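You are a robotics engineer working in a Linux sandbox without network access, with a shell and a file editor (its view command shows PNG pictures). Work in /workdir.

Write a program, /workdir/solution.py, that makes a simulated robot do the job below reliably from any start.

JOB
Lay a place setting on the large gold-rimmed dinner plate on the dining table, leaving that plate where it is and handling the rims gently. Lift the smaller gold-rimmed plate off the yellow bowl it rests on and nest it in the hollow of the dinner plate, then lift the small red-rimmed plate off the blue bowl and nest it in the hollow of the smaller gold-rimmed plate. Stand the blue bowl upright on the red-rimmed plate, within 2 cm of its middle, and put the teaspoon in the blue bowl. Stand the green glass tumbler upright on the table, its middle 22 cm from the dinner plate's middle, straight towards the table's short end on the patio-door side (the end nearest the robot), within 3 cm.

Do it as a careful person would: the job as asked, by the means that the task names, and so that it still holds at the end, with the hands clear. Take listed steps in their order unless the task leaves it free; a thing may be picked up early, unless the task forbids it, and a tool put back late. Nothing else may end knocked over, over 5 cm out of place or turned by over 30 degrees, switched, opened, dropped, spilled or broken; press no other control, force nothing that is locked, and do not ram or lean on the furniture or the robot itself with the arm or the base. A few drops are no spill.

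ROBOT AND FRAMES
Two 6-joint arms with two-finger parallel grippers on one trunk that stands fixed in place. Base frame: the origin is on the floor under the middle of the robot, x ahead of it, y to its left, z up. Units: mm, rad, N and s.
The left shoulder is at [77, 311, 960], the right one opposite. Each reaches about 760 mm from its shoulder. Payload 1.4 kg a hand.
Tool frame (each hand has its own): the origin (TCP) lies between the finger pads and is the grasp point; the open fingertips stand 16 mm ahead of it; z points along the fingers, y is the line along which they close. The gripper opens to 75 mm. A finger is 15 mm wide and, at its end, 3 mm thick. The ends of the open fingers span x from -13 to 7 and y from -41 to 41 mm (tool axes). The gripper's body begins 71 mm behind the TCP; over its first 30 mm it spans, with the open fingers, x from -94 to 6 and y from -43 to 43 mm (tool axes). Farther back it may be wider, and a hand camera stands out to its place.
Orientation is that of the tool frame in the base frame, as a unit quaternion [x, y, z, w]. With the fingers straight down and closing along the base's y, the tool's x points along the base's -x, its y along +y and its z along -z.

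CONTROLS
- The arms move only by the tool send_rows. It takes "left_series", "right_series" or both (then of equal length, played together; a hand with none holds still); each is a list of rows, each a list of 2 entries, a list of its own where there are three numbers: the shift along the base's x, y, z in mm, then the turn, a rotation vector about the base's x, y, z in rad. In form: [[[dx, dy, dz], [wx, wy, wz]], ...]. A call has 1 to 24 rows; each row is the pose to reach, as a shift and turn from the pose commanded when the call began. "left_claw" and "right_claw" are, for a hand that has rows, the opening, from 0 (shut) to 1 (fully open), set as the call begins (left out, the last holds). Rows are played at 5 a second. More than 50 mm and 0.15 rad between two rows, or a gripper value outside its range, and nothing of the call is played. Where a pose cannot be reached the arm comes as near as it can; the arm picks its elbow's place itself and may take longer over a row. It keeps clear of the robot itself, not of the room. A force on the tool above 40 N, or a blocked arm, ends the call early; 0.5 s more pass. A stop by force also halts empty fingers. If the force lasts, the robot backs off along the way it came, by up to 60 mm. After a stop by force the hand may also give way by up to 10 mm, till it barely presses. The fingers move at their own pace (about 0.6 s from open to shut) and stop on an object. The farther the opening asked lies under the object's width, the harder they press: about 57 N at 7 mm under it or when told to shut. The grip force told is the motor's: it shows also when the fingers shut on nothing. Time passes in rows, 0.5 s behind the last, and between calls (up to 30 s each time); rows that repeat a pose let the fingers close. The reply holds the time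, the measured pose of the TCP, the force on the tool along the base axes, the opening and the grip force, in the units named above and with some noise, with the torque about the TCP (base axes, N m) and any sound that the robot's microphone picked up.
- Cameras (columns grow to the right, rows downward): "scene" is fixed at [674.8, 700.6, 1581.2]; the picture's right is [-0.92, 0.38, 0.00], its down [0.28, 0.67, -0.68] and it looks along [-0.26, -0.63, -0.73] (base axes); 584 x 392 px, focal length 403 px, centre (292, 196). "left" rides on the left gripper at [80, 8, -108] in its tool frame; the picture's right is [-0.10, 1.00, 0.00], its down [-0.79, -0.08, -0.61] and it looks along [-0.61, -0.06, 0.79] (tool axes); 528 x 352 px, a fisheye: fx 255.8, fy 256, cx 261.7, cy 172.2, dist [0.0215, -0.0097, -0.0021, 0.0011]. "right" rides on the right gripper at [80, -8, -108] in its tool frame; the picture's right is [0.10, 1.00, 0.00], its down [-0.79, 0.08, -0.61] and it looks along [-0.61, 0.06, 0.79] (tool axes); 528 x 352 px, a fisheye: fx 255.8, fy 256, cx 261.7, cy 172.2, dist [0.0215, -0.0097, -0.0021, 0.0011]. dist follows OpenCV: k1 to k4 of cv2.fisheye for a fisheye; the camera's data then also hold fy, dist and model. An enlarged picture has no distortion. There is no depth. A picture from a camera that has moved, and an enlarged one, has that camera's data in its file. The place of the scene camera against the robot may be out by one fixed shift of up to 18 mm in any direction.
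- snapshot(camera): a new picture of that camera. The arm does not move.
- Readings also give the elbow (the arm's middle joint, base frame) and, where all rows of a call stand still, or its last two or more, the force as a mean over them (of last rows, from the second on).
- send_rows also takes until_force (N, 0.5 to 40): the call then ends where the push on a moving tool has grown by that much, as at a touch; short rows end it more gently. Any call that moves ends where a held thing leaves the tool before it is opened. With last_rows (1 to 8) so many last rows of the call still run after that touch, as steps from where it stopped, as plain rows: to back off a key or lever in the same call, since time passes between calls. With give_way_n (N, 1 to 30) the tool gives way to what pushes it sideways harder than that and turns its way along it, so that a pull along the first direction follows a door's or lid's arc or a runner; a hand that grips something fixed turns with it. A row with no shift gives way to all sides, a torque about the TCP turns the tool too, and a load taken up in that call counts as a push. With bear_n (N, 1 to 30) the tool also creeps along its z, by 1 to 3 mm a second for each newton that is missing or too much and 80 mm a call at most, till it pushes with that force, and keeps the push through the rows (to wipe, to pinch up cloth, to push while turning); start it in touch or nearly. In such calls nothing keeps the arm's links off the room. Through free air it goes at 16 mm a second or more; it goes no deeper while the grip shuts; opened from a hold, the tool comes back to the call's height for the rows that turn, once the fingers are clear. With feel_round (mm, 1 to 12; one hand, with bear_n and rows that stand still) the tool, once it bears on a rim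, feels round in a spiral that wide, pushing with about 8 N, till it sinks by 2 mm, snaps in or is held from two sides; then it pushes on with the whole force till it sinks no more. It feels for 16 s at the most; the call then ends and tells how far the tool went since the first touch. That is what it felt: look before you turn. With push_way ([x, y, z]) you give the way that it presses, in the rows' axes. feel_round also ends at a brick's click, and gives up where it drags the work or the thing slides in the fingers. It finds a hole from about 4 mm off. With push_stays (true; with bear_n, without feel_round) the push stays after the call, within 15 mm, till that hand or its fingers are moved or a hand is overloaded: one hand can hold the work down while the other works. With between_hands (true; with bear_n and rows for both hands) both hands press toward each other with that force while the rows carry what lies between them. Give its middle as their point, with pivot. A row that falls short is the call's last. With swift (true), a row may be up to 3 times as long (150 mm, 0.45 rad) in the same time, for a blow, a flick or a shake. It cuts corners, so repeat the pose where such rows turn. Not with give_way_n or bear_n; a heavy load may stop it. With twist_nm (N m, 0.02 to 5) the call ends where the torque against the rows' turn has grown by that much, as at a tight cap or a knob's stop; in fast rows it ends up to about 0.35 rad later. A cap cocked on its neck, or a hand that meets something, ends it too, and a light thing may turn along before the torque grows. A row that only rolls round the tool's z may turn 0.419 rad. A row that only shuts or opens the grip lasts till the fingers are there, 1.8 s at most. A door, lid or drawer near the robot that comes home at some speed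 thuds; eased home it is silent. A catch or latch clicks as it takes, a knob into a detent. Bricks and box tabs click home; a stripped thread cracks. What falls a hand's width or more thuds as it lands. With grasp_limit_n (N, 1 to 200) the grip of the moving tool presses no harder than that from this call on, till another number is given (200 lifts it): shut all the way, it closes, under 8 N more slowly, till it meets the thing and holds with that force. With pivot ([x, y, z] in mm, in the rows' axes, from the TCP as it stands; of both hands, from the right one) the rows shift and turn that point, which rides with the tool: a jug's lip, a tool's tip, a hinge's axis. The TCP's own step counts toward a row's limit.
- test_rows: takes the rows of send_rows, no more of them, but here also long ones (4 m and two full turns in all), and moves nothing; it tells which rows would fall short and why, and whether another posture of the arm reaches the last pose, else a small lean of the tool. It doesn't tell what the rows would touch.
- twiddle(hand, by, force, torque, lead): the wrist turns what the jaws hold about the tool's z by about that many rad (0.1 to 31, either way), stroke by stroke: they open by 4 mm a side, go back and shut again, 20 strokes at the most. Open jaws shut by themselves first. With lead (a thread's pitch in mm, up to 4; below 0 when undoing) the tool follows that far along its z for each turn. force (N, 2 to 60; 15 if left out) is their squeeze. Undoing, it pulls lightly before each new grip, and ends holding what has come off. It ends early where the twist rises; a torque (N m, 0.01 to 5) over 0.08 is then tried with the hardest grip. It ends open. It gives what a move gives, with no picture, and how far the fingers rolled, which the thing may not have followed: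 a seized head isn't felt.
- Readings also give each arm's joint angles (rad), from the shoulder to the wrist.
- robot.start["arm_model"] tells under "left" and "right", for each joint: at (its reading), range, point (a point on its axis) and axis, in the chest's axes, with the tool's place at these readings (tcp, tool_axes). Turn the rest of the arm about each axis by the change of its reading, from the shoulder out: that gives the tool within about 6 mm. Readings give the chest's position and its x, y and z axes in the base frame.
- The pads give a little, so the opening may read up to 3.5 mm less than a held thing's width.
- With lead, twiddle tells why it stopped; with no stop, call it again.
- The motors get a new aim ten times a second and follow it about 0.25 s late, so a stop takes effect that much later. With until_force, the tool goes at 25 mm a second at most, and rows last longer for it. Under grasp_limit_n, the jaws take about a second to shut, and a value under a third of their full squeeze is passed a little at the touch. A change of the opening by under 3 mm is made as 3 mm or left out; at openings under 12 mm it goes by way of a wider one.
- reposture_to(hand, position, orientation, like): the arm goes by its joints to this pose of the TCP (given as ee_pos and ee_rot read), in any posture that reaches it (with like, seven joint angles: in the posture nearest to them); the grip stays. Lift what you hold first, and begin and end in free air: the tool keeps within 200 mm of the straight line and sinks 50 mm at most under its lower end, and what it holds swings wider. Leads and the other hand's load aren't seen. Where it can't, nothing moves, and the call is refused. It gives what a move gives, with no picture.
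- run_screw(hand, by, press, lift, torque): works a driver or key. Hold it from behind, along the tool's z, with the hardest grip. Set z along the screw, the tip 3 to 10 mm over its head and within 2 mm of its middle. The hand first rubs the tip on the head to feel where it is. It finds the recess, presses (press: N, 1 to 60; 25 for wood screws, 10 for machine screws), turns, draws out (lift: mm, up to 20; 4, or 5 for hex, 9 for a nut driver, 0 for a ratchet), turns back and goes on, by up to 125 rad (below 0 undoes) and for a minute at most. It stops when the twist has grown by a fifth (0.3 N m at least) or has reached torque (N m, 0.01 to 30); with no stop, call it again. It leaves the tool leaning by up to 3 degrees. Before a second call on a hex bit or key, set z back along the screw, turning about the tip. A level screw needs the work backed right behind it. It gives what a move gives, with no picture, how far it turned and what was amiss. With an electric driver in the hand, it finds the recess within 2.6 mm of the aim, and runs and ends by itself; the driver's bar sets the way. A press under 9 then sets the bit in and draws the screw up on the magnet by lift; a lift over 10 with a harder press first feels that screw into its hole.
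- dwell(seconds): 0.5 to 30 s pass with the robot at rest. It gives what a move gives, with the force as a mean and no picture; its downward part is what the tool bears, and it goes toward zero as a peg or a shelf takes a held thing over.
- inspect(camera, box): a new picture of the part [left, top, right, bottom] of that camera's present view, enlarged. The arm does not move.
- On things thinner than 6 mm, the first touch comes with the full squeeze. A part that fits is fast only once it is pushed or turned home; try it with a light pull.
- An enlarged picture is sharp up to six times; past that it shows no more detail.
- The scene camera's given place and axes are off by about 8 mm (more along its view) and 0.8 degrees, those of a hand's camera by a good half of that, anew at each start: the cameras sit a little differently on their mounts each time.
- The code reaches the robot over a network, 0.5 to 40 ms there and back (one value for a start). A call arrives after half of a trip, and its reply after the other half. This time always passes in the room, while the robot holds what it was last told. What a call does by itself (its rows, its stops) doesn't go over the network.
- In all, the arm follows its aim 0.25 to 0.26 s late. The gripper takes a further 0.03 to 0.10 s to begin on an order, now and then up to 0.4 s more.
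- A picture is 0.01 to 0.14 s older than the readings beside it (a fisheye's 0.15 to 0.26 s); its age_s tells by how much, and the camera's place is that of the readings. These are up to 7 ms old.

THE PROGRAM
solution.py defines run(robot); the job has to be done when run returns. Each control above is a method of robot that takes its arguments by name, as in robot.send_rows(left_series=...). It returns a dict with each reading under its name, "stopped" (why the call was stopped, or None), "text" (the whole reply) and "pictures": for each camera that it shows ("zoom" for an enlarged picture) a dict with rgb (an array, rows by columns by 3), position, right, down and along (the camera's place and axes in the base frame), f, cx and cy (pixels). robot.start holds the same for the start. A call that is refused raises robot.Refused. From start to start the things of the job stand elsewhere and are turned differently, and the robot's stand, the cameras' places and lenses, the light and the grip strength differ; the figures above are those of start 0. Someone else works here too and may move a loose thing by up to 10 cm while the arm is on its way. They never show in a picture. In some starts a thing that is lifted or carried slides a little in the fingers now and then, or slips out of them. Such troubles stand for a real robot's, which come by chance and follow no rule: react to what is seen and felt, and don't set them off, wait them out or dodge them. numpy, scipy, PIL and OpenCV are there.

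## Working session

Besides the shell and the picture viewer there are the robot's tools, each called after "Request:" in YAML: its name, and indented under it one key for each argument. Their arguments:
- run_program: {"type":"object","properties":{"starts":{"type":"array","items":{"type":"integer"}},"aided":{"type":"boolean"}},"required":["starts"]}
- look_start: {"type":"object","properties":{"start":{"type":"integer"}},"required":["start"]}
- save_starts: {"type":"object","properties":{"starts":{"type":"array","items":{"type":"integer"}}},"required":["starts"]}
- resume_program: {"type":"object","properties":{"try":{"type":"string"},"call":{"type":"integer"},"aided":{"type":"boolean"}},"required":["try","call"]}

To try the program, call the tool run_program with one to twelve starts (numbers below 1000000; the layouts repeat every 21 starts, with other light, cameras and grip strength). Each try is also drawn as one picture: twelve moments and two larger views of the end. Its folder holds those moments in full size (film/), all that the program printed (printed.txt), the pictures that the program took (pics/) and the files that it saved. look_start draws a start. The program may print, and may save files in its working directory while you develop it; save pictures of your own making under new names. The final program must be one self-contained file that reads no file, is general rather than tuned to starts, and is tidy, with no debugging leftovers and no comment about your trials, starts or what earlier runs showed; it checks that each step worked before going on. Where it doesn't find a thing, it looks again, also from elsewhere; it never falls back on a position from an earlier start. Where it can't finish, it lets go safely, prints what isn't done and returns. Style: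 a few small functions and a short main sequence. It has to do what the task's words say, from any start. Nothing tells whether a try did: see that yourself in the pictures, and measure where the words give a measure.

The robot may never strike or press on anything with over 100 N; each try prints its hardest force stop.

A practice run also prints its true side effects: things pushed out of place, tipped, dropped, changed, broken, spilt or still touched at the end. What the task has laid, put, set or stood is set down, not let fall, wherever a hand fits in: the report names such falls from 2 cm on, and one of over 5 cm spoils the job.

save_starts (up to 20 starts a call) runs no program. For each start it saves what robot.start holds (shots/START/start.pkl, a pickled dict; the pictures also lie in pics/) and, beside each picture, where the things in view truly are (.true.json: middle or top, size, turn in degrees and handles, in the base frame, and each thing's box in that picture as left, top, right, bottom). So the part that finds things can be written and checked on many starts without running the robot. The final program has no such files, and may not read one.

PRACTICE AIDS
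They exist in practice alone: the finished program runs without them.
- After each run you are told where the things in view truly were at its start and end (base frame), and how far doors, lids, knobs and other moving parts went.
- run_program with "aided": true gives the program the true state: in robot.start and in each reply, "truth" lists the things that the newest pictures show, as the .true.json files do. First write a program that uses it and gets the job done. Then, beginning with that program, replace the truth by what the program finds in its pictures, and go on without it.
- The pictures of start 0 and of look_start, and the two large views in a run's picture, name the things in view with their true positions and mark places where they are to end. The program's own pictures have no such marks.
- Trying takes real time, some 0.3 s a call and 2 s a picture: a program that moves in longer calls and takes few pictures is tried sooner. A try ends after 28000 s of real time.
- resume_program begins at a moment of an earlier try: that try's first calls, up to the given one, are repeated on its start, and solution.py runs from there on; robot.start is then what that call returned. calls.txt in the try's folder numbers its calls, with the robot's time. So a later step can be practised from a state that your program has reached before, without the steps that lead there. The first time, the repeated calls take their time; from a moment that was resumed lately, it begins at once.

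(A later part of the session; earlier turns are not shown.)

```bash
cd /workdir && cat dev/build.sh && bash dev/build.sh; wc -l dev/p*.py solution.py; cat dev/p0_head.py dev/p1_geom.py
```

```text
#!/bin/bash
cd /workdir; cat dev/p[0-5]*.py > dev/sol.py; echo 'def dbg(*a,**k): pass' >> dev/sol.py
cat dev/p[0-5]*.py dev/dbg.py > solution.py
    66 dev/p0_head.py
    92 dev/p1_geom.py
   286 dev/p2_vision.py
   186 dev/p3_hand.py
   175 dev/p4_table.py
   317 dev/p5_task.py
  1148 solution.py
  2270 total
"""Lays a place setting: two plates, the bowl and the teaspoon on the dinner plate, the tumbler beside it.

Lengths are in mm. A thing's pose is the middle of its foot, with z up through it.
"""
import itertools
from collections import namedtuple

import cv2
import numpy as np
from scipy.optimize import least_squares
from scipy.spatial.transform import Rotation

UP = np.array([0.0, 0.0, 1.0])
TABLE = 770.0
BEAM_FRONT, BEAM_TOP = 145, 865  # the beam that carries the arms
BARRED = 1000  # the cost of a pose that must not be used

GOLD, RED, BLUE, GREEN = (0.5, 0.5, -1), (1, -0.8, -0.2), (-0.7, -0.3, 1), (-0.7, 1, -0.3)
RIMS = GOLD, RED, BLUE

# ring: radius and height of the circle where the white inside meets the coloured rim.
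Thing = namedtuple("Thing", "name radius height colour ring", defaults=(None, None))
DINNER = Thing("dinner plate", 130, 21.2, GOLD, (113.1, 15.9))
DESSERT = Thing("smaller gold-rimmed plate", 100, 16.6, GOLD, (87, 12.5))
SIDE = Thing("red-rimmed plate", 85, 15.3, RED, (73.95, 11.5))
BOWL = Thing("blue bowl", 72, 63.5, BLUE, (69.25, 63))
YELLOW = Thing("yellow bowl", 65, 81, GOLD, (62.5, 80.5))
SPOON = Thing("teaspoon", 68, 7)
GLASS = Thing("green tumbler", 30, 85)
PLATTER = Thing("pewter dish", 265, 79)
PLATES = DINNER, DESSERT, SIDE
FLOOR, RIM_SLOPE, GLASS_FOOT = 4.3, 18, 25.5
CARRY_PITCH = 10

# The job, in its order: where each thing goes from which base, how wide the fingers open for it and how hard they hold.
Step = namedtuple("Step", "base offset opening squeeze")
STEPS = {DESSERT: Step(DINNER, FLOOR * UP, 20, 55),
         SIDE: Step(DESSERT, FLOOR * UP, 18, 55),
         BOWL: Step(SIDE, FLOOR * UP, 26, 35),
         SPOON: Step(BOWL, FLOOR * UP, 28, 35),
         GLASS: Step(DINNER, np.array([0, -220, 0]), 75, 25)}

# Outlines of the spoon's handle and head; x runs from its middle towards the head.
_ALONG, _ROUND = np.linspace(28, -67.5, 96), np.linspace(-2.9, 2.9, 100)
_HALF_WIDTH = np.interp(_ALONG, [-67.5, -59, -35, 8], [0, 6.3, 5.8, 2.8])
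SPOON_PARTS = (np.c_[np.r_[_ALONG, _ALONG[::-1]], np.r_[_HALF_WIDTH, -_HALF_WIDTH[::-1]], np.full(192, 2)],
               np.c_[48 + 19.5 * np.cos(_ROUND), 13 * np.sin(_ROUND), np.full(100, 6.5)])
SPOON_MARGIN = 88 * np.cos(1.08 * _ROUND) + 1j * (28 + 8 * np.cos(_ROUND)) * np.sin(1.08 * _ROUND)

# Outline of one open finger in tool axes, as straight pieces.
FINGER = np.array([[[6.2, 40.2, 13.9], [6.6, 44.1, -9.1]], [[6.7, 45.3, -14.2], [8.7, 59.1, -53]],
                   [[-48.1, 39.4, -35.6], [-16.7, 37.6, 1.9]], [[5.1, 38.6, 16], [5.5, 39.4, 16]]])
TIP = np.array([-1.0, 0.0, 16.0])
FULL_OPENING, GENTLE = 75.0, 20

# For each joint: how far its aim must lead it against friction and, at most, a load; how far its reading may be off.
FRICTION = np.radians([0.2, 0.55, 0.42, 0.33, 0.32, 0.3])
MOST_SAG = np.radians([0.5, 2, 3, 8, 8, 3])
PLAY = np.radians([1, 0.8, 0.8, 3.5, 3.5, 3.5])
FIRST_DOUBT = np.diag([30, 30, 12, *PLAY]) ** 2


class Setback(Exception):
    """A step did not work out; it may be tried again."""


# ---------------------------------------------------------------- geometry

def unit(v):
    v = np.asarray(v, float)
    return v / np.maximum(np.linalg.norm(v, axis=-1, keepdims=True), 1e-12)


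def turn(vector):
    return cv2.Rodrigues(np.asarray(vector, float))[0]


def turn_vector(matrix):
    return cv2.Rodrigues(np.ascontiguousarray(matrix))[0].ravel()


def turn_between(a, b):
    axis = np.cross(a, b)
    return turn(unit(axis) * np.arctan2(np.linalg.norm(axis), np.dot(a, b)))


def tilt_of(axis):
    return np.degrees(np.arccos(np.clip(axis[2], -1, 1)))


def apart(a, b):
    """Distance as seen from above."""
    return np.hypot(a[0] - b[0], a[1] - b[1])


def in_reach(places):
    """Whether places lie on the stretch of table that the arms can work on."""
    return (np.abs(places[..., 0] - 480) < 320) & (np.abs(places[..., 1]) < 500)


def circle(radius, height, count):
    a = np.linspace(0, 2 * np.pi, count, endpoint=False)
    return np.column_stack([radius * np.cos(a), radius * np.sin(a), np.full(count, height)])


def attitude(heading, pitch, roll=0):
    """Tool axes with the fingers along heading, pitch below level; at roll 0 they close sideways (degrees)."""
    heading, pitch, roll = np.radians([heading, pitch, roll])
    return turn(heading * UP) @ turn([0, np.pi / 2 + pitch, 0]) @ turn(roll * UP)


class Pose:
    """A place and a set of axes; a @ b chains two poses, a(points) carries points."""

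    def __init__(self, pos=(0, 0, 0), rot=np.eye(3)):
        self.pos, self.rot = np.array(pos, float), np.array(rot, float)

    def __matmul__(self, other):
        return Pose(self(other.pos), self.rot @ other.rot)

    def __call__(self, points):
        return np.asarray(points) @ self.rot.T + self.pos

    @property
    def axis(self):
        return self.rot[:, 2]

    @property
    def heading(self):
        return unit(self.axis * [1, 1, 0])

    def inverse(self):
        return Pose(-self.pos @ self.rot, self.rot.T)

    def moved(self, shift=(0, 0, 0), vector=(0, 0, 0)):
        return Pose(self.pos + shift, turn(vector) @ self.rot)

    def step_to(self, other):
        return other.pos - self.pos, turn_vector(other.rot @ self.rot.T)

    def distance(self, other):
        """Length of the step to another pose, with a turn counted as 250 mm a radian."""
        return max(np.linalg.norm(self.step_to(other), axis=1) * [1, 250])

    def backed(self, distance):
        return self.moved(-distance * self.axis)

    def turned_about(self, point, vector):
        return Pose(point + turn(vector) @ (self.pos - point), turn(vector) @ self.rot)

    def towards(self, other, part):
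        shift, vector = self.step_to(other)
        return self.moved(part * shift, part * vector)


AREAS = [(Pose([480, 0, TABLE]), 520)] + [(Pose([x, y, TABLE]), 180) for y in (-120, 120, -350, 350) for x in (580, 330)]
```

```bash
cd /workdir && cat dev/p2_vision.py
```

```text
# ---------------------------------------------------------------- seeing

# seen: how much of the outline the picture bears out (0 to 1). doubt: covariance of the shift and the lean.
Sighting = namedtuple("Sighting", "pose seen doubt", defaults=(None, 0, None))


class View:
    """A picture with the pose (x right, y down, z ahead) and the lens of its camera."""

    def __init__(self, picture, camera=None):
        self.rgb = picture["rgb"].astype(np.float32)
        axes = Rotation.from_matrix([picture["right"], picture["down"], picture["along"]])
        self.camera = camera or Pose(picture["position"], axes.as_matrix().T)
        self.focal = np.array([picture["f"], picture.get("fy", picture["f"])])
        self.middle = np.array([picture["cx"], picture["cy"]]) - 0.5
        self.angles = np.linspace(0, 1.5, 1500)
        if picture.get("model") == "fisheye":
            self.radii = self.angles * np.polyval([*picture["dist"][::-1], 1], self.angles ** 2)
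        else:
            self.radii = np.tan(self.angles)

    def pixels(self, points):
        v = self.camera.inverse()(points)
        angle = np.arctan2(np.linalg.norm(v[..., :2], axis=-1), v[..., 2])
        return unit(v[..., :2]) * np.interp(angle, self.angles, self.radii)[..., None] * self.focal + self.middle

    def rays(self, pixels):
        v = (pixels - self.middle) / self.focal
        angle = np.interp(np.linalg.norm(v, axis=-1), self.radii, self.angles)[..., None]
        return np.concatenate([unit(v) * np.sin(angle), np.cos(angle)], -1) @ self.camera.rot.T

    def tone(self, colour):
        return self.rgb @ np.float32(colour)

    def tint(self, colour):
        """How much of the colour each pixel has, whatever its brightness."""
        return self.tone(colour) / (self.rgb.max(2) + 20)


def sample(image, pixels):
    flat = pixels.reshape(-1, pixels.shape[-2], 2).astype(np.float32)
    values = cv2.remap(image, flat, None, cv2.INTER_LINEAR, borderMode=cv2.BORDER_CONSTANT, borderValue=[np.nan] * 3)
    return values.reshape(pixels.shape[:-1] + image.shape[2:])


def across(spots):
    """Unit normals of a line of pixels."""
    return unit(np.gradient(spots, axis=-2) @ [[0, 1], [-1, 0]])


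def edges(image, spots, normals, reach):
    """Where along each normal the image rises most steeply, and by how much."""
    steps = np.arange(-reach - 2, reach + 2.1, 0.5)
    line = sample(image, spots[:, None] + steps[:, None] * normals[:, None])
    rise = np.nan_to_num(line[:, 6:] - line[:, :-6] + line[:, 4:-2] - line[:, 2:-4])
    best = rise[:, 1:-1].argmax(1) + 1
    before, peak, after = (rise[np.arange(len(spots)), best + k] for k in (-1, 0, 1))
    offset = steps[best + 3] + 0.25 * np.clip((after - before) / np.maximum(2 * peak - before - after, 1e-6), -1, 1)
    return spots + offset[:, None] * normals, peak * (peak >= before) * (peak >= after)


def fit_outline(outline, x, spread, found, normals, good, slack):
    """The parameters x, of about this spread around 0, that lay outline(x) on the good found edge points."""
    def misfit(x):
        off = ((outline(x) - found) * normals).sum(1)[good] / slack
        return np.r_[np.sign(off) * np.sqrt(np.log1p(off ** 2)), x / spread]
    fit = least_squares(misfit, x, x_scale=spread, max_nfev=15)
    return fit.x, np.sum(np.abs(fit.fun[:-len(x)]) < 1.2) / len(found), np.linalg.inv(fit.jac.T @ fit.jac)


def changed(pose, x):
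    """The pose shifted by x[:3] and leant by x[3:]."""
    return pose.moved(x[:3], [x[3], x[4], 0])


def circle_on_rays(rays, radius):
    """Centre (from the camera) and normal of the most level circle of this radius that the rays touch."""
    frame = turn_between(UP, unit(rays.mean(0)))
    v = rays @ frame
    (x, y), sizes, angle = cv2.fitEllipseDirect(np.float32(1000 * v[:, :2] / np.maximum(v[:, 2:], 0.1)))
    a, b = np.fmax(sizes, 1)
    to_unit = np.diag([2 / a, 2 / b, 1]) @ turn(-np.radians(angle) * UP) @ [[1000, 0, -x], [0, 1000, -y], [0, 0, 1]]
    (l3, l2, l1), e = np.linalg.eigh(np.nan_to_num(to_unit.T @ np.diag([1, 1, -1]) @ to_unit))
    ahead = frame @ e[:, 0] * np.sign(e[2, 0]) * np.sqrt((l2 - l3) / (l1 - l3 + 1e-9))
    aside = frame @ e[:, 2] * np.sqrt((l1 - l2) / (l1 - l3 + 1e-9))
    aside *= -np.sign(aside[2])
    return radius / np.sqrt(max(-l1 * l3, 1e-9)) * (l3 * aside + l1 * ahead), -(aside + ahead)


def circle_guesses(view, tint, radius, height):
    """Poses of a round thing whose circle at this height runs along some edge of the picture."""
    smooth = np.clip(128 + 200 * cv2.GaussianBlur(tint, (0, 0), 1), 0, 255).astype(np.uint8)
    for chain in cv2.findContours(cv2.Canny(smooth, 20, 45, L2gradient=True), cv2.RETR_LIST, cv2.CHAIN_APPROX_NONE)[0]:
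        rays, length = view.rays(chain[:, 0]), len(chain)
        while length > 70:
            for first in range(0, len(rays) - length + 1, length // 2):
                centre, normal = circle_on_rays(rays[first:first + length], radius)
                if normal[2] > 0.6:
                    yield Pose(view.camera.pos + centre - height * normal, turn_between(UP, normal))
            length //= 2


def find_dish(view, dish, plausible, guess=None):
    """Finds a plate or bowl by the edge between its white inside and its coloured rim."""
    tint, tone = view.tint(dish.colour), view.tone(dish.colour)
    ring, rim = circle(*dish.ring, 120), circle(max(dish.ring[0] + 2, 0.97 * dish.radius), dish.height, 120)

    def support(pose):
        spots = view.pixels(pose(ring[::3]))
        return np.clip(edges(tint, spots, across(spots), 2)[1], 0, 0.3).mean()

    def refine(pose):
        def outline(x):
            return view.pixels(changed(pose, x)(ring))
        x = np.zeros(5)
        for reach in (8, 4, 2, 2):
            spots = outline(x)
            normals = across(spots)
            found, peak = edges(tint, spots, normals, reach)
            rim_shows = ((view.pixels(changed(pose, x)(rim)) - spots) * normals).sum(1) > (1.2 if dish in PLATES else 0.3)
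            ratio = sample(view.rgb, found + normals) / (sample(view.rgb, found - 2 * normals) + 1)
            coloured = (ratio.mean(1) < 1.05) & ((ratio @ unit(RIMS).T).argmax(1) == RIMS.index(dish.colour))
            good = rim_shows & coloured & (peak > max(0.25 if dish in PLATES else 0.08, 0.3 * np.percentile(peak, 85)))
            found = edges(tone, found, normals, 1)[0] - 0.15 * normals
            x, seen, doubt = fit_outline(outline, x, np.array([100, 100, 100, 1, 1]), found, normals, good, reach / 4)
        return Sighting(changed(pose, x), seen, doubt)

    guesses = sorted(filter(plausible, circle_guesses(view, tint, *dish.ring)), key=support)[-5:]
    fits = map(refine, guesses + ([guess] if guess else []))
    return max((fit for fit in fits if plausible(fit.pose)), key=lambda fit: fit.seen, default=Sighting())


def bearing(view, pose, seen, height):
    """A sighting that tells only in which direction from the camera a thing's middle lies."""
    ray = np.r_[unit(pose(height * UP) - view.camera.pos), 0, 0]
    return Sighting(pose, seen, 30 ** 2 * np.outer(ray, ray) + np.diag([0.1, 0.1, 0.1, 1, 1]))


def silhouette(view, pose, corners, count):
    """Points of a convex body, in its own axes, that are evenly spread along its silhouette."""
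    spots = view.pixels(pose(corners))
    hull = cv2.convexHull(np.float32(spots), returnPoints=False).ravel()
    hull = np.r_[hull, hull[0]]
    run = np.r_[0, np.cumsum(np.linalg.norm(np.diff(spots[hull], axis=0), axis=1))]
    return np.column_stack([np.interp(np.linspace(0, run[-1], count), run, c) for c in corners[hull].T])


def find_glass(view, around, reach):
    """Pose of the tumbler near a pose, from its green silhouette, and the part of that silhouette seen."""
    places = around(np.mgrid[-reach:reach + 1:7, -reach:reach + 1:7, 0:1].reshape(3, -1).T)
    aside = unit(np.cross(places - view.camera.pos, around.axis))
    ahead = np.cross(around.axis, aside)
    tint = cv2.GaussianBlur(view.tint(GREEN), (0, 0), 0.7)
    green = np.clip((tint - np.median(tint) - 0.02) / 0.1, 0, 1)

    def greenness(offsets):
        points = np.stack([places + a * aside + b * ahead + c * around.axis for a, b, c in offsets], 1)
        return np.nan_to_num(sample(green, view.pixels(points))).mean(1)

    inside = greenness(itertools.product((-18, 0, 18), (-10, 10), (15, 45, 80)))
    outside = greenness([*itertools.product((-40, 40), [0], (15, 45, 80)), (0, 45, 90), (0, -40, 0)])
    start, x = Pose(places[((inside - outside) * in_reach(places)).argmax()], around.rot), np.zeros(5)
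    corners = np.vstack([circle(GLASS_FOOT, 3, 40), circle(GLASS.radius, GLASS.height, 40)])
    scale = view.focal[0] / np.linalg.norm(start.pos - view.camera.pos)

    def outline(x):
        return view.pixels(changed(start, x)(points))

    for slack in (8, 5, 3, 3):
        points = silhouette(view, changed(start, x), corners, 80)
        normals = across(outline(x))
        found, peak = edges(green, outline(x), normals, np.clip(round(slack * scale), 2, 30))
        x, seen, _ = fit_outline(outline, x, np.array([50, 50, 2, 0.001, 0.001]), found, normals, peak > 0.25,
                                 max(0.8, slack * scale / 3))
    return bearing(view, changed(start, x), seen, GLASS.height / 2)


def edge_field(view, plane, reach, step):
    """Edge directions (doubled angles, as complex numbers of length up to 1) on a square of a plane."""
    ticks = np.arange(-reach, reach + step, step)
    spots = view.pixels(plane(np.dstack([*np.meshgrid(ticks, ticks), np.zeros((len(ticks),) * 2)])))
    light = np.log(cv2.GaussianBlur(view.rgb, (0, 0), 0.7) + 10)
    field = 0
    for mix in ((0.33, 0.33, 0.33), (-1, -1, 2)):
        down, right = np.gradient(cv2.GaussianBlur(sample(light @ np.float32(mix), spots), (0, 0), 0.7), step)
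        field = field + np.nan_to_num(right + 1j * down) ** 2
    return ticks, field / (np.abs(field) + 0.012 ** 2)


def mean_along(field, line, weights):
    """For every cell of a field, the weighted mean along a line (cells as complex numbers) laid around it."""
    half = int(np.abs(line).max()) + 1
    kernel = np.zeros((2 * half + 1,) * 2, np.float32)
    np.add.at(kernel, tuple(np.rint([line.imag, line.real]).astype(int) + half), weights / len(line))
    return cv2.filter2D(np.float32(field), -1, kernel, borderType=cv2.BORDER_CONSTANT)


def match_spoon(view, plane, reach, step, headings, wary):
    """The pose in a plane at which the edges run best along the spoon's outline, and how well (up to 1).

    With wary, sharp edges around the outline count against it.
    """
    ticks, field = edge_field(view, plane, reach + 75, step)
    eye = unit(plane.inverse()(view.camera.pos))
    best = -1, None
    for heading in np.radians(headings):
        score = np.exp(-4 * wary * mean_along(np.abs(field) ** 4, SPOON_MARGIN * np.exp(1j * heading) / step, 1))
        for part in SPOON_PARTS:
            line = (part @ turn(heading * UP).T - part[:, 2:] * eye / max(eye[2], 0.5)) @ [1, 1j, 0] / step
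            facing = -np.exp(2j * np.angle(np.gradient(line)))
            score *= np.maximum(mean_along(field.real, line, facing.real) + mean_along(field.imag, line, facing.imag), 0)
        _, top, _, (column, row) = cv2.minMaxLoc(score)
        if top > best[0]:
            best = top, plane @ Pose([ticks[column], ticks[row], 0], turn(heading * UP))
    return best[1], np.sqrt(best[0])


def find_spoon(view, around, reach):
    """Pose of the spoon (x towards its head) in the plane of a pose near it, and how well it matches."""
    rough, match = match_spoon(view, around, reach, 1.6, range(0, 360, 4), True)
    return bearing(view, match_spoon(view, rough, 5, 0.6, range(-5, 6), False)[0], match, 0)


def find_platter(views):
    """Pose of the big dark dish, from the step in brightness along its rim."""
    places = np.mgrid[300:760:10, 500:950:10, TABLE:TABLE + 1].reshape(3, -1).T
    score = 0
    for view in views:
        inside, outside = (sample(view.rgb.mean(2), view.pixels(places[:, None] + circle(radius, PLATTER.height, 60)))
                           for radius in (PLATTER.radius - 15, PLATTER.radius + 15))
        score += np.nansum(np.clip(outside - inside, -30, 80), axis=1)
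    return Pose(places[score.argmax()])


def bowl_holds_something(view, bowl):
    """Whether dark patches break the even white inside the bowl."""
    mouth = np.mgrid[-70:71, -70:71, BOWL.height:BOWL.height + 1].T[0]
    grey = np.uint8(np.nan_to_num(sample(cv2.GaussianBlur(view.rgb.mean(2), (0, 0), 1), view.pixels(bowl(mouth)))))
    return np.sum((grey < 0.88 * cv2.medianBlur(grey, 31)) & (np.hypot(mouth[..., 0], mouth[..., 1]) < 62)) > 50


def find(view, thing, around, reach, doubt, wary=1):
    """The sighting of a thing within reach of a pose, or None. doubt: how far the view's heights may be out."""
    def plausible(pose):
        highest = max(around.pos[2] + 20, TABLE + 90) if thing in STEPS else TABLE
        return apart(pose.pos, around.pos) < reach and TABLE - doubt < pose.pos[2] < highest + doubt

    if thing is SPOON:
        found, enough = find_spoon(view, around, min(reach, 360)), 0.56
    elif thing is GLASS:
        found, enough = find_glass(view, around, reach), 0.45
    else:
        found, enough = find_dish(view, thing, plausible, around), 0.55
    dbg('find', thing.name, found.pose, found.seen, level=2)
    return found if found.seen >= wary * enough else None


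def find_mount(view, grey):
    """The hand camera's true pose in tool axes, from the outline of the open fingers."""
    points = np.linspace(FINGER[:, 0], FINGER[:, 1], 8, axis=1)
    points = np.concatenate([points[:, ::-1], points * [1, -1, 1]])

    def mount(x):
        return view.camera @ Pose(x[:3], turn(x[3:]))

    def pieces(x):
        return view.pixels((view.camera @ mount(x).inverse())(points))

    def outline(x):
        return pieces(x).reshape(-1, 2)

    def best_shift(depth):
        spots = outline(np.r_[0, 0, depth, 0, 0, 0]) + shifts[:, None]
        contrast = np.nan_to_num(sample(grey, spots + 2 * normals) - sample(grey, spots - 2 * normals))
        score = np.clip(contrast, -20, 40).mean(1)
        return score.max(), np.r_[-0.5 * shifts[score.argmax()], depth, 0, 0, 0]

    shifts = np.mgrid[-24:25, -24:25].reshape(2, -1).T
    normals = across(pieces(np.zeros(6))).reshape(-1, 2)
    x = max(map(best_shift, range(-36, 37, 3)), key=lambda b: b[0])[1]
    for reach in (4, 3, 2, 2):
        found, peak = edges(grey, outline(x), normals, reach)
        x, seen, _ = fit_outline(outline, x, np.array([6, 6, 20, 0.003, 0.003, 0.01]), found, normals, peak > 25, reach / 4)
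    return mount(x), seen
```

```bash
cd /workdir && cat dev/p3_hand.py dev/p4_table.py
```

```text
# ---------------------------------------------------------------- moving

class Chain:
    """Kinematics of one arm: a swivel, three joints that bend in its plane, a sideways joint and a roll."""

    def __init__(self, start, side):
        model = {key: np.array(value, float) for key, value in start["arm_model"][side].items()}
        base, shoulder, _, elbow, wrist, sideways, rolling = model["point"] + start["chest position"]
        tool = Pose(model["tcp"] + start["chest position"], model["tool_axes"].T)
        knuckle = rolling + tool.axis * ((sideways - rolling) @ tool.axis)
        self.base, self.shoulder = np.r_[base[:2], shoulder[2]], apart(base, shoulder)
        self.knuckle = tool.inverse()(knuckle)
        self.links = np.linalg.norm([elbow - shoulder, wrist - elbow, knuckle - wrist], axis=1)
        self.limits = model["range"][[0, 1, 3, 4, 5, 6]].T
        self.limits[:, 2] += np.arccos(unit(elbow - shoulder) @ unit(wrist - elbow)) - model["at"][3]
        self.limits[:, 4] -= np.pi / 2

    def forward(self, joints):
        """The tool's pose, and points along the forearm and the wrist."""
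        swivel, leans = turn(joints[0] * UP), np.cumsum(joints[1:4])
        links = self.links[:, None] * np.column_stack([np.sin(leans), np.zeros(3), np.cos(leans)])
        elbow, wrist, knuckle = self.base + (np.cumsum(links, axis=0) + [self.shoulder, 0, 0]) @ swivel.T
        bent = swivel @ turn([0, leans[2], 0])
        rot = bent @ turn([joints[4], 0, 0]) @ turn(joints[5] * UP)
        return Pose(knuckle - rot @ self.knuckle, rot), np.vstack([np.linspace(elbow, wrist, 5), knuckle - 68 * bent[:, 0]])

    def inverse(self, pose):
        """The joint angles for a pose, whether within their limits or not."""
        x, y, z = pose(self.knuckle) - self.base
        swivel = np.arctan2(y, x)
        rot = turn(-swivel * UP) @ pose.rot
        lean = np.arctan2(rot[0, 2], rot[2, 2]) % (2 * np.pi)
        upper, fore, last = self.links
        out, up = np.hypot(x, y) - self.shoulder - last * np.sin(lean), z - last * np.cos(lean)
        elbow = np.arccos(np.clip((out ** 2 + up ** 2 - upper ** 2 - fore ** 2) / (2 * upper * fore), -1, 1))
        shoulder = np.arctan2(out, up) - np.arctan2(fore * np.sin(elbow), upper + fore * np.cos(elbow))
        return np.array([swivel, shoulder, elbow, lean - shoulder - elbow,
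                         -np.arcsin(np.clip(rot[1, 2], -1, 1)), np.arctan2(rot[1, 0], rot[1, 1])])

    def slack(self, joints):
        """Degrees left till a joint is at its end or the arm is stretched."""
        return np.degrees(min(*(joints - self.limits[0]), *(self.limits[1] - joints), joints[2] - 0.2))


class Hand:
    """One arm. Its pose is the reading plus the errors that its pictures of known things reveal."""

    def __init__(self, robot, side):
        self.robot, self.side, self.outward = robot, side, 1 if side == "left" else -1
        self.chain = Chain(robot.start, side)
        self.errors = np.zeros(9)  # a shift, then an angle for each joint
        self.doubt = FIRST_DOUBT.copy()
        self.strain, self.sag = np.zeros((2, 6))  # how far the aim leads each joint, against friction and a load
        self.read(robot.start)
        self.aim, self.sighted_at, self.shut, self.parked = self.reading, self.joints, False, False
        self.mount = self.reading.inverse() @ View(robot.start["pictures"][side]).camera

    def read(self, reply):
        self.reading = Pose(reply[f"{self.side}_ee_pos"], Rotation.from_quat(reply[f"{self.side}_ee_rot"]).as_matrix())
        self.joints = self.chain.inverse(self.reading)
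        self.width = reply[f"{self.side}_gripper_width"]
        self.force = np.array(reply[f"{self.side}_wrist_force"])  # DBG

    @property
    def pose(self):
        return self.pose_with(self.errors)

    @property
    def holding(self):
        return self.shut and self.width > 0.8

    def pose_with(self, errors):
        return self.chain.forward(self.joints + errors[3:])[0].moved(errors[:3])

    def joints_for(self, pose):
        return self.chain.inverse(pose.moved(-self.errors[:3])) - self.errors[3:]

    def look(self):
        return View(self.robot.snapshot(camera=self.side)["pictures"][self.side], self.pose @ self.mount)

    def learn(self, sighting, true):
        """Updates the errors, as a Kalman filter, from where the hand's camera saw a thing; False if far from true."""
        def miss_with(errors):
            seen = self.pose_with(errors) @ self.pose.inverse() @ sighting.pose
            return np.r_[true.pos - seen.pos, np.cross(seen.axis, true.axis)[:2]]

        self.doubt += min(1, np.abs(self.joints - self.sighted_at).sum()) * np.diag([1, 1, 1] + [0.007] * 6) ** 2
        self.sighted_at, miss = self.joints, miss_with(self.errors)
        effect = np.array([miss - miss_with(self.errors + step) for step in 1e-4 * np.eye(9)]).T / 1e-4
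        noise = 3 * sighting.doubt / sighting.seen ** 4 + np.diag([0.7, 0.7, 0.7, 0.005, 0.005]) ** 2
        weight = np.linalg.inv(effect @ self.doubt @ effect.T + noise)
        dbg('learn', self.side, 'miss', miss[:3], np.degrees(miss[3:]), 'seen', sighting.seen, 'sd', np.sqrt(np.diag(noise))[:3], 'chi', miss @ weight @ miss, level=2)
        if miss @ weight @ miss > 25:
            self.doubt += FIRST_DOUBT / 8
            return False
        gain = self.doubt @ effect.T @ weight
        self.errors += gain @ miss
        self.doubt -= gain @ effect @ self.doubt
        dbg('errors', self.errors[:3], np.degrees(self.errors[3:]), level=3)
        return True

    def balls(self, joints, opening):
        """Balls (x, y, z, radius) that cover the fingers, and others that cover the rest of hand and forearm."""
        fingers = [(x, side * (opening / 2 + thick - 3), z, 3) for side in (-1, 1) for z, thick, back in
                   ((12, 4, -8), (-11, 8, -25), (-35, 17, -48), (-58, 25, -88)) for x in (4, back / 2, back)]
        body = [(x, y, -77, 10) for x in (-86, -44, -2) for y in (-38, 0, 38)]
        body += [(-44, 0, z, 31) for z in (-105, -140, -175)] + [(-85, 0, -100, 18), (20, 0, -112, 8), (50, 0, -114, 8)]
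        body += [(87, 8 * self.outward, -117, 22)]
        tool, arm = self.chain.forward(joints + self.errors[3:])
        tool = tool.moved(self.errors[:3])
        fingers, body = (np.c_[tool(part[:, :3]), part[:, 3]] for part in (np.array(fingers), np.array(body)))
        return fingers, np.vstack([body, np.c_[arm + self.errors[:3], np.full(len(arm), 45)]])

    def follow(self, path, opening=None, **options):
        """Plays a path of joint angles, one row each, leaning into each joint's friction."""
        if opening is not None:
            options[f"{self.side}_claw"], self.shut = opening / FULL_OPENING, opening == 0
        aims, self.parked = [self.aim], False
        for last, joints in zip([self.joints, *path], path):
            self.strain = np.clip(self.strain + 3 * (joints - last), -FRICTION, FRICTION)
            aim = self.chain.forward(np.clip(joints + self.strain + self.sag, *self.chain.limits))[0]
            aims += [aims[-1].towards(aim, part) for part in np.linspace(0, 1, 2 + int(aims[-1].distance(aim) / 36))[1:]]
        for batch in np.array_split(aims[1:], (len(aims) + 22) // 24):
            options[f"{self.side}_series"] = np.array([self.aim.step_to(aim) for aim in batch]).tolist()
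            reply = self.robot.send_rows(**options)
            self.read(reply)
            self.aim = batch[-1]
            if reply["stopped"]:
                self.sag *= self.holding
                self.aim = self.chain.forward(self.joints + self.sag)[0]
                raise Setback(reply["stopped"])

    def swing(self, joints, **options):
        """Moves the empty hand by its joints, which keeps every pose on the way within reach."""
        rows = np.abs(joints - self.joints) @ [14, 14, 10, 7, 7, 7]
        self.follow([self.joints + part * (joints - self.joints) for part in eased(rows)], **options)
        settled = self.chain.forward(self.joints + self.strain)[0]
        if self.aim.distance(settled) > 10:
            dbg('ANCHOR', self.aim.step_to(settled))
            self.aim = settled

    def swivel(self, degrees):
        self.swing(np.r_[np.radians(degrees) * self.outward, self.joints[1:]])

    def glide(self, goal, pace=20, **options):
        """Moves straight towards a pose, at about pace mm a row."""
        start = self.pose
        self.follow([self.joints_for(start.towards(goal, part)) for part in eased(start.distance(goal) / pace)], **options)
        dbg('go', self.pose.step_to(goal)[0], np.degrees(self.pose.step_to(goal)[1]), self.force, self.width, level=3)

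    def go(self, goal, within=3, **options):
        """Glides to a pose, then makes up for what the soft joints leave over."""
        for _ in range(4):
            self.glide(goal, **options)
            shift, vector = self.pose.step_to(goal)
            miss = np.hypot(np.linalg.norm(shift), 80 * np.linalg.norm(vector))
            if miss > min(within, 3):
                self.sag = np.clip(self.sag + 0.8 * (self.joints_for(goal) - self.joints), -MOST_SAG, MOST_SAG)
            if miss < within:
                return

    def land(self, goal):
        """Brings a load down on something at a known height, which takes over half of its weight."""
        self.go(goal.moved(4 * UP), within=2.5, pace=4)
        self.sag /= 2
        self.glide(goal.moved(-UP), pace=2)

    def sink(self, most):
        """Goes down in small steps, at most so far, till something holds the hand up."""
        start = self.pose
        for depth in range(4, int(most) + 1, 4):
            self.glide(start.moved(-depth * UP))
            if self.pose.pos[2] - (start.pos[2] - depth) > 4.5:
                return

    def grip(self, opening, **options):
        self.sag = np.zeros(6)
        self.follow([self.joints] * 4, opening, **options)


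def eased(rows):
    """The parts of a way at which about so many rows end, setting off and arriving softly."""
    time = np.linspace(0, 1, 3 + int(rows))[1:]
    return time - 0.06 * np.sin(2 * np.pi * time)


# ---------------------------------------------------------------- the table and what is on it

class Table:
    """Keeps track of the things, in the frame of the levelled scene camera, and moves the hands between them."""

    def __init__(self, robot):
        self.robot = robot
        self.hands = Hand(robot, "left"), Hand(robot, "right")
        self.scene = View(robot.start["pictures"]["scene"])
        self.where, self.doubt = {}, 45

    def view(self, place, reach):
        """A picture of the scene camera, enlarged around a place."""
        spots = self.scene.pixels(place + np.vstack([circle(reach, height, 16) for height in (-10, 90)]))
        size = np.array(self.scene.rgb.shape[1::-1])
        low = np.clip(spots.min(0), 0, size - 40)
        box = [int(v) for v in (*low, *np.clip(spots.max(0), low + 40, size))]
        return View(self.robot.inspect(camera="scene", box=box)["pictures"]["zoom"], self.scene.camera)

    def spot(self, thing, around, reach):
        """Looks for a thing within reach of a pose; notes and gives its pose if a close look bears it out."""
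        close = reach < 50
        found = find(self.view(around.pos, thing.radius + reach), thing, around, reach, self.doubt, 1 if close else 0.6)
        if found and close:
            self.where[thing] = found.pose
        return found and (found.pose if close else self.spot(thing, found.pose, 25))

    def nearby(self, thing):
        """Looks for a thing where it was, then around there."""
        last = self.where.get(thing)
        return last and (self.spot(thing, last, 25) or self.spot(thing, last, 130))

    def glance(self, thing):
        """Looks for a thing with the scene camera, if need be all over the table."""
        return self.nearby(thing) or any(self.spot(thing, *area) for area in AREAS)

    def locate(self, thing):
        """Finds a thing, if need be with the arms out of the way or with their own cameras."""
        if self.glance(thing) or (self.park(*self.hands) and self.glance(thing)):
            return self.where[thing]
        for hand in self.hands:
            for lookout in lookouts(hand):
                self.travel(hand, lookout)
                found = find(hand.look(), thing, Pose([*lookout.pos[:2] + [80, 0], TABLE]), 300, 25)
                if found:
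                    self.where[thing] = found.pose
                    self.park(hand)
                    return found.pose
            self.park(hand)
        raise Setback(f"the {thing.name} is nowhere to be seen")

    def look_over(self):
        """Brings up to date where the things are that an arm could knock over."""
        self.glance(GLASS)
        for plate, bowl in ((DESSERT, YELLOW), (SIDE, BOWL)):
            if self.raised(plate):
                self.glance(plate)
            if self.raised(plate):
                self.where[bowl] = Pose([*self.where[plate].pos[:2], TABLE])
            else:
                self.glance(bowl)

    def raised(self, plate):
        return plate in self.where and self.where[plate].pos[2] > TABLE + 45

    def sight(self, hand, thing, view=None, least=0.5):
        """Corrects the hand's pose by a thing of known place; tells whether its camera saw the thing there."""
        view, true = view or hand.look(), self.where[thing]
        view.camera = hand.pose @ hand.mount
        reach = 15 + 0.2 * np.linalg.norm(true.pos - view.camera.pos)
        found = find(view, thing, true, reach, reach)
        return bool(found) and found.seen > least and hand.learn(found, true)

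    def survey(self):
        """Levels the scene camera on the dinner plate, finds the things, and sets up the hands' cameras."""
        for hand in self.hands:
            hand.glide(hand.pose.moved([-20, 0, 80]))
            self.park(hand)
        dinner = self.locate(DINNER)
        level = Pose([*dinner.pos[:2], TABLE], turn_between(dinner.axis, UP)) @ Pose(-dinner.pos)
        self.scene.camera, self.doubt = level @ self.scene.camera, 15
        self.where = {DINNER: level @ dinner,
                      PLATTER: find_platter([self.view(dinner.pos, 700), View(self.robot.start["pictures"]["left"])])}
        dbg('platter', self.where[PLATTER])
        for plate in (DESSERT, SIDE):
            self.glance(plate)
        for hand, plate in zip(self.hands, (DESSERT, SIDE)):
            self.set_up(hand, (plate, DINNER))
            self.park(hand)
        self.locate(GLASS)

    def set_up(self, hand, plates):
        """Finds how the hand's camera sits and how the arm errs, from several pictures of fingers and plates."""
        given, greys, sighted = hand.mount, [], 0
        for lookout in lookouts(hand):
            self.travel(hand, lookout)
            view = hand.look()
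            greys.append(view.rgb.mean(2))
            view.camera = given
            mount, seen = find_mount(view, np.mean(greys, axis=0))
            dbg('mount', hand.side, (given.inverse() @ mount).pos, seen)
            if seen > 0.7:
                hand.mount = mount
                sighted += sum(self.sight(hand, plate, view, 0.72) for plate in plates if self.glance(plate))
            if seen > 0.85 and min(sighted, len(greys)) > 1:
                return

    def gaps(self, balls, spare=()):
        """How far the balls stay from each thing, leaving out the spare ones."""
        gaps = []
        for thing, pose in self.where.items():
            if thing not in spare and thing is not SPOON:
                out = np.linalg.norm(balls[:, :2] - pose.pos[:2], axis=1) - thing.radius
                over = balls[:, 2] - pose.pos[2] - thing.height - thing.radius * np.hypot(*pose.axis[:2])
                outside = np.hypot(np.maximum(out, 0), np.maximum(over, 0)) + np.minimum(np.maximum(out, over), 0)
                hollow = thing is BOWL and SPOON in spare
                gaps.append(np.min(np.where(hollow & (out < 0), np.hypot(out, over), outside) - balls[:, 3]))
        return gaps

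    def risk(self, hand, pose, opening, near):
        """The cost of a pose of the hand: 0 with room all round, BARRED and more if out of reach or in collision.

        The fingers may come close to the near things; the first of these is the one to be held.
        """
        joints = hand.joints_for(pose)
        slack = hand.chain.slack(joints)
        if slack < 0:
            return BARRED - slack
        fingers, body = hand.balls(joints, opening)
        beam = np.maximum(body[:, 0] - hand.errors[0] - BEAM_FRONT, body[:, 2] - BEAM_TOP) - body[:, 3]
        cloth = body[:, 2] - body[:, 3] - TABLE
        other_arm = hand.outward * body[:, 1] - body[:, 3] + 260
        limits = [beam.min(), 3 * cloth.min(), other_arm.min(), 2 * slack]
        return crowding(self.gaps(fingers, near) + self.gaps(body, near[:1]) + limits)

    def travel(self, hand, goal):
        """Takes the open hand to about a pose, rising over what is in the way."""
        def route(height):
            poses = [Pose([*p.pos[:2], height], p.rot) for p in (hand.pose, goal) if p.pos[2] < height - 15] + [goal]
            return [np.clip(hand.joints_for(p), *(hand.chain.limits + [[0.03], [-0.03]])) for p in poses]

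        def crowded(stops):
            way = np.vstack([np.linspace(a, b, 12)[1:] for a, b in zip([hand.joints] + stops, stops)])
            balls = np.vstack([part for joints in way for part in hand.balls(joints, FULL_OPENING)])
            return crowding(self.gaps(balls) + [np.min(balls[:, 2] - balls[:, 3]) - TABLE])

        if hand.outward * hand.joints[0] > np.pi / 2:
            hand.swivel(15)
        routes = [route(TABLE + height) for height in (0, 140, 190, 240, 290)]
        hand.sag = np.zeros(6)
        for stop in min(enumerate(routes), key=lambda r: 2 * r[0] + crowded(r[1]))[1]:
            hand.swing(stop, opening=FULL_OPENING)

    def park(self, *hands):
        """Takes hands out of the way, and out of the scene camera's view; tells whether any had to move."""
        away = [hand for hand in hands if not hand.parked]
        for hand in away:
            self.travel(hand, Pose([230, 350 * hand.outward, TABLE + 230], attitude(15 * hand.outward, 85)))
            if self.scene.camera.pos[0] < 620:
                hand.swivel(110)
            hand.parked = True
        return bool(away)


def crowding(gaps):
    gaps = np.array(gaps)
    return np.sum(np.maximum(30 - gaps, 0) ** 2 / 15 + BARRED * (gaps < 0))


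def lookouts(hand):
    """Poses from which a hand's camera overlooks its side of the table."""
    return [Pose([x, y * hand.outward, TABLE + z], attitude(heading * hand.outward, pitch)) for x, y, z, heading, pitch in
            ((330, 230, 230, -25, 88), (380, 130, 210, -25, 72), (260, 130, 220, -20, 95), (300, 330, 230, 0, 92))]
```

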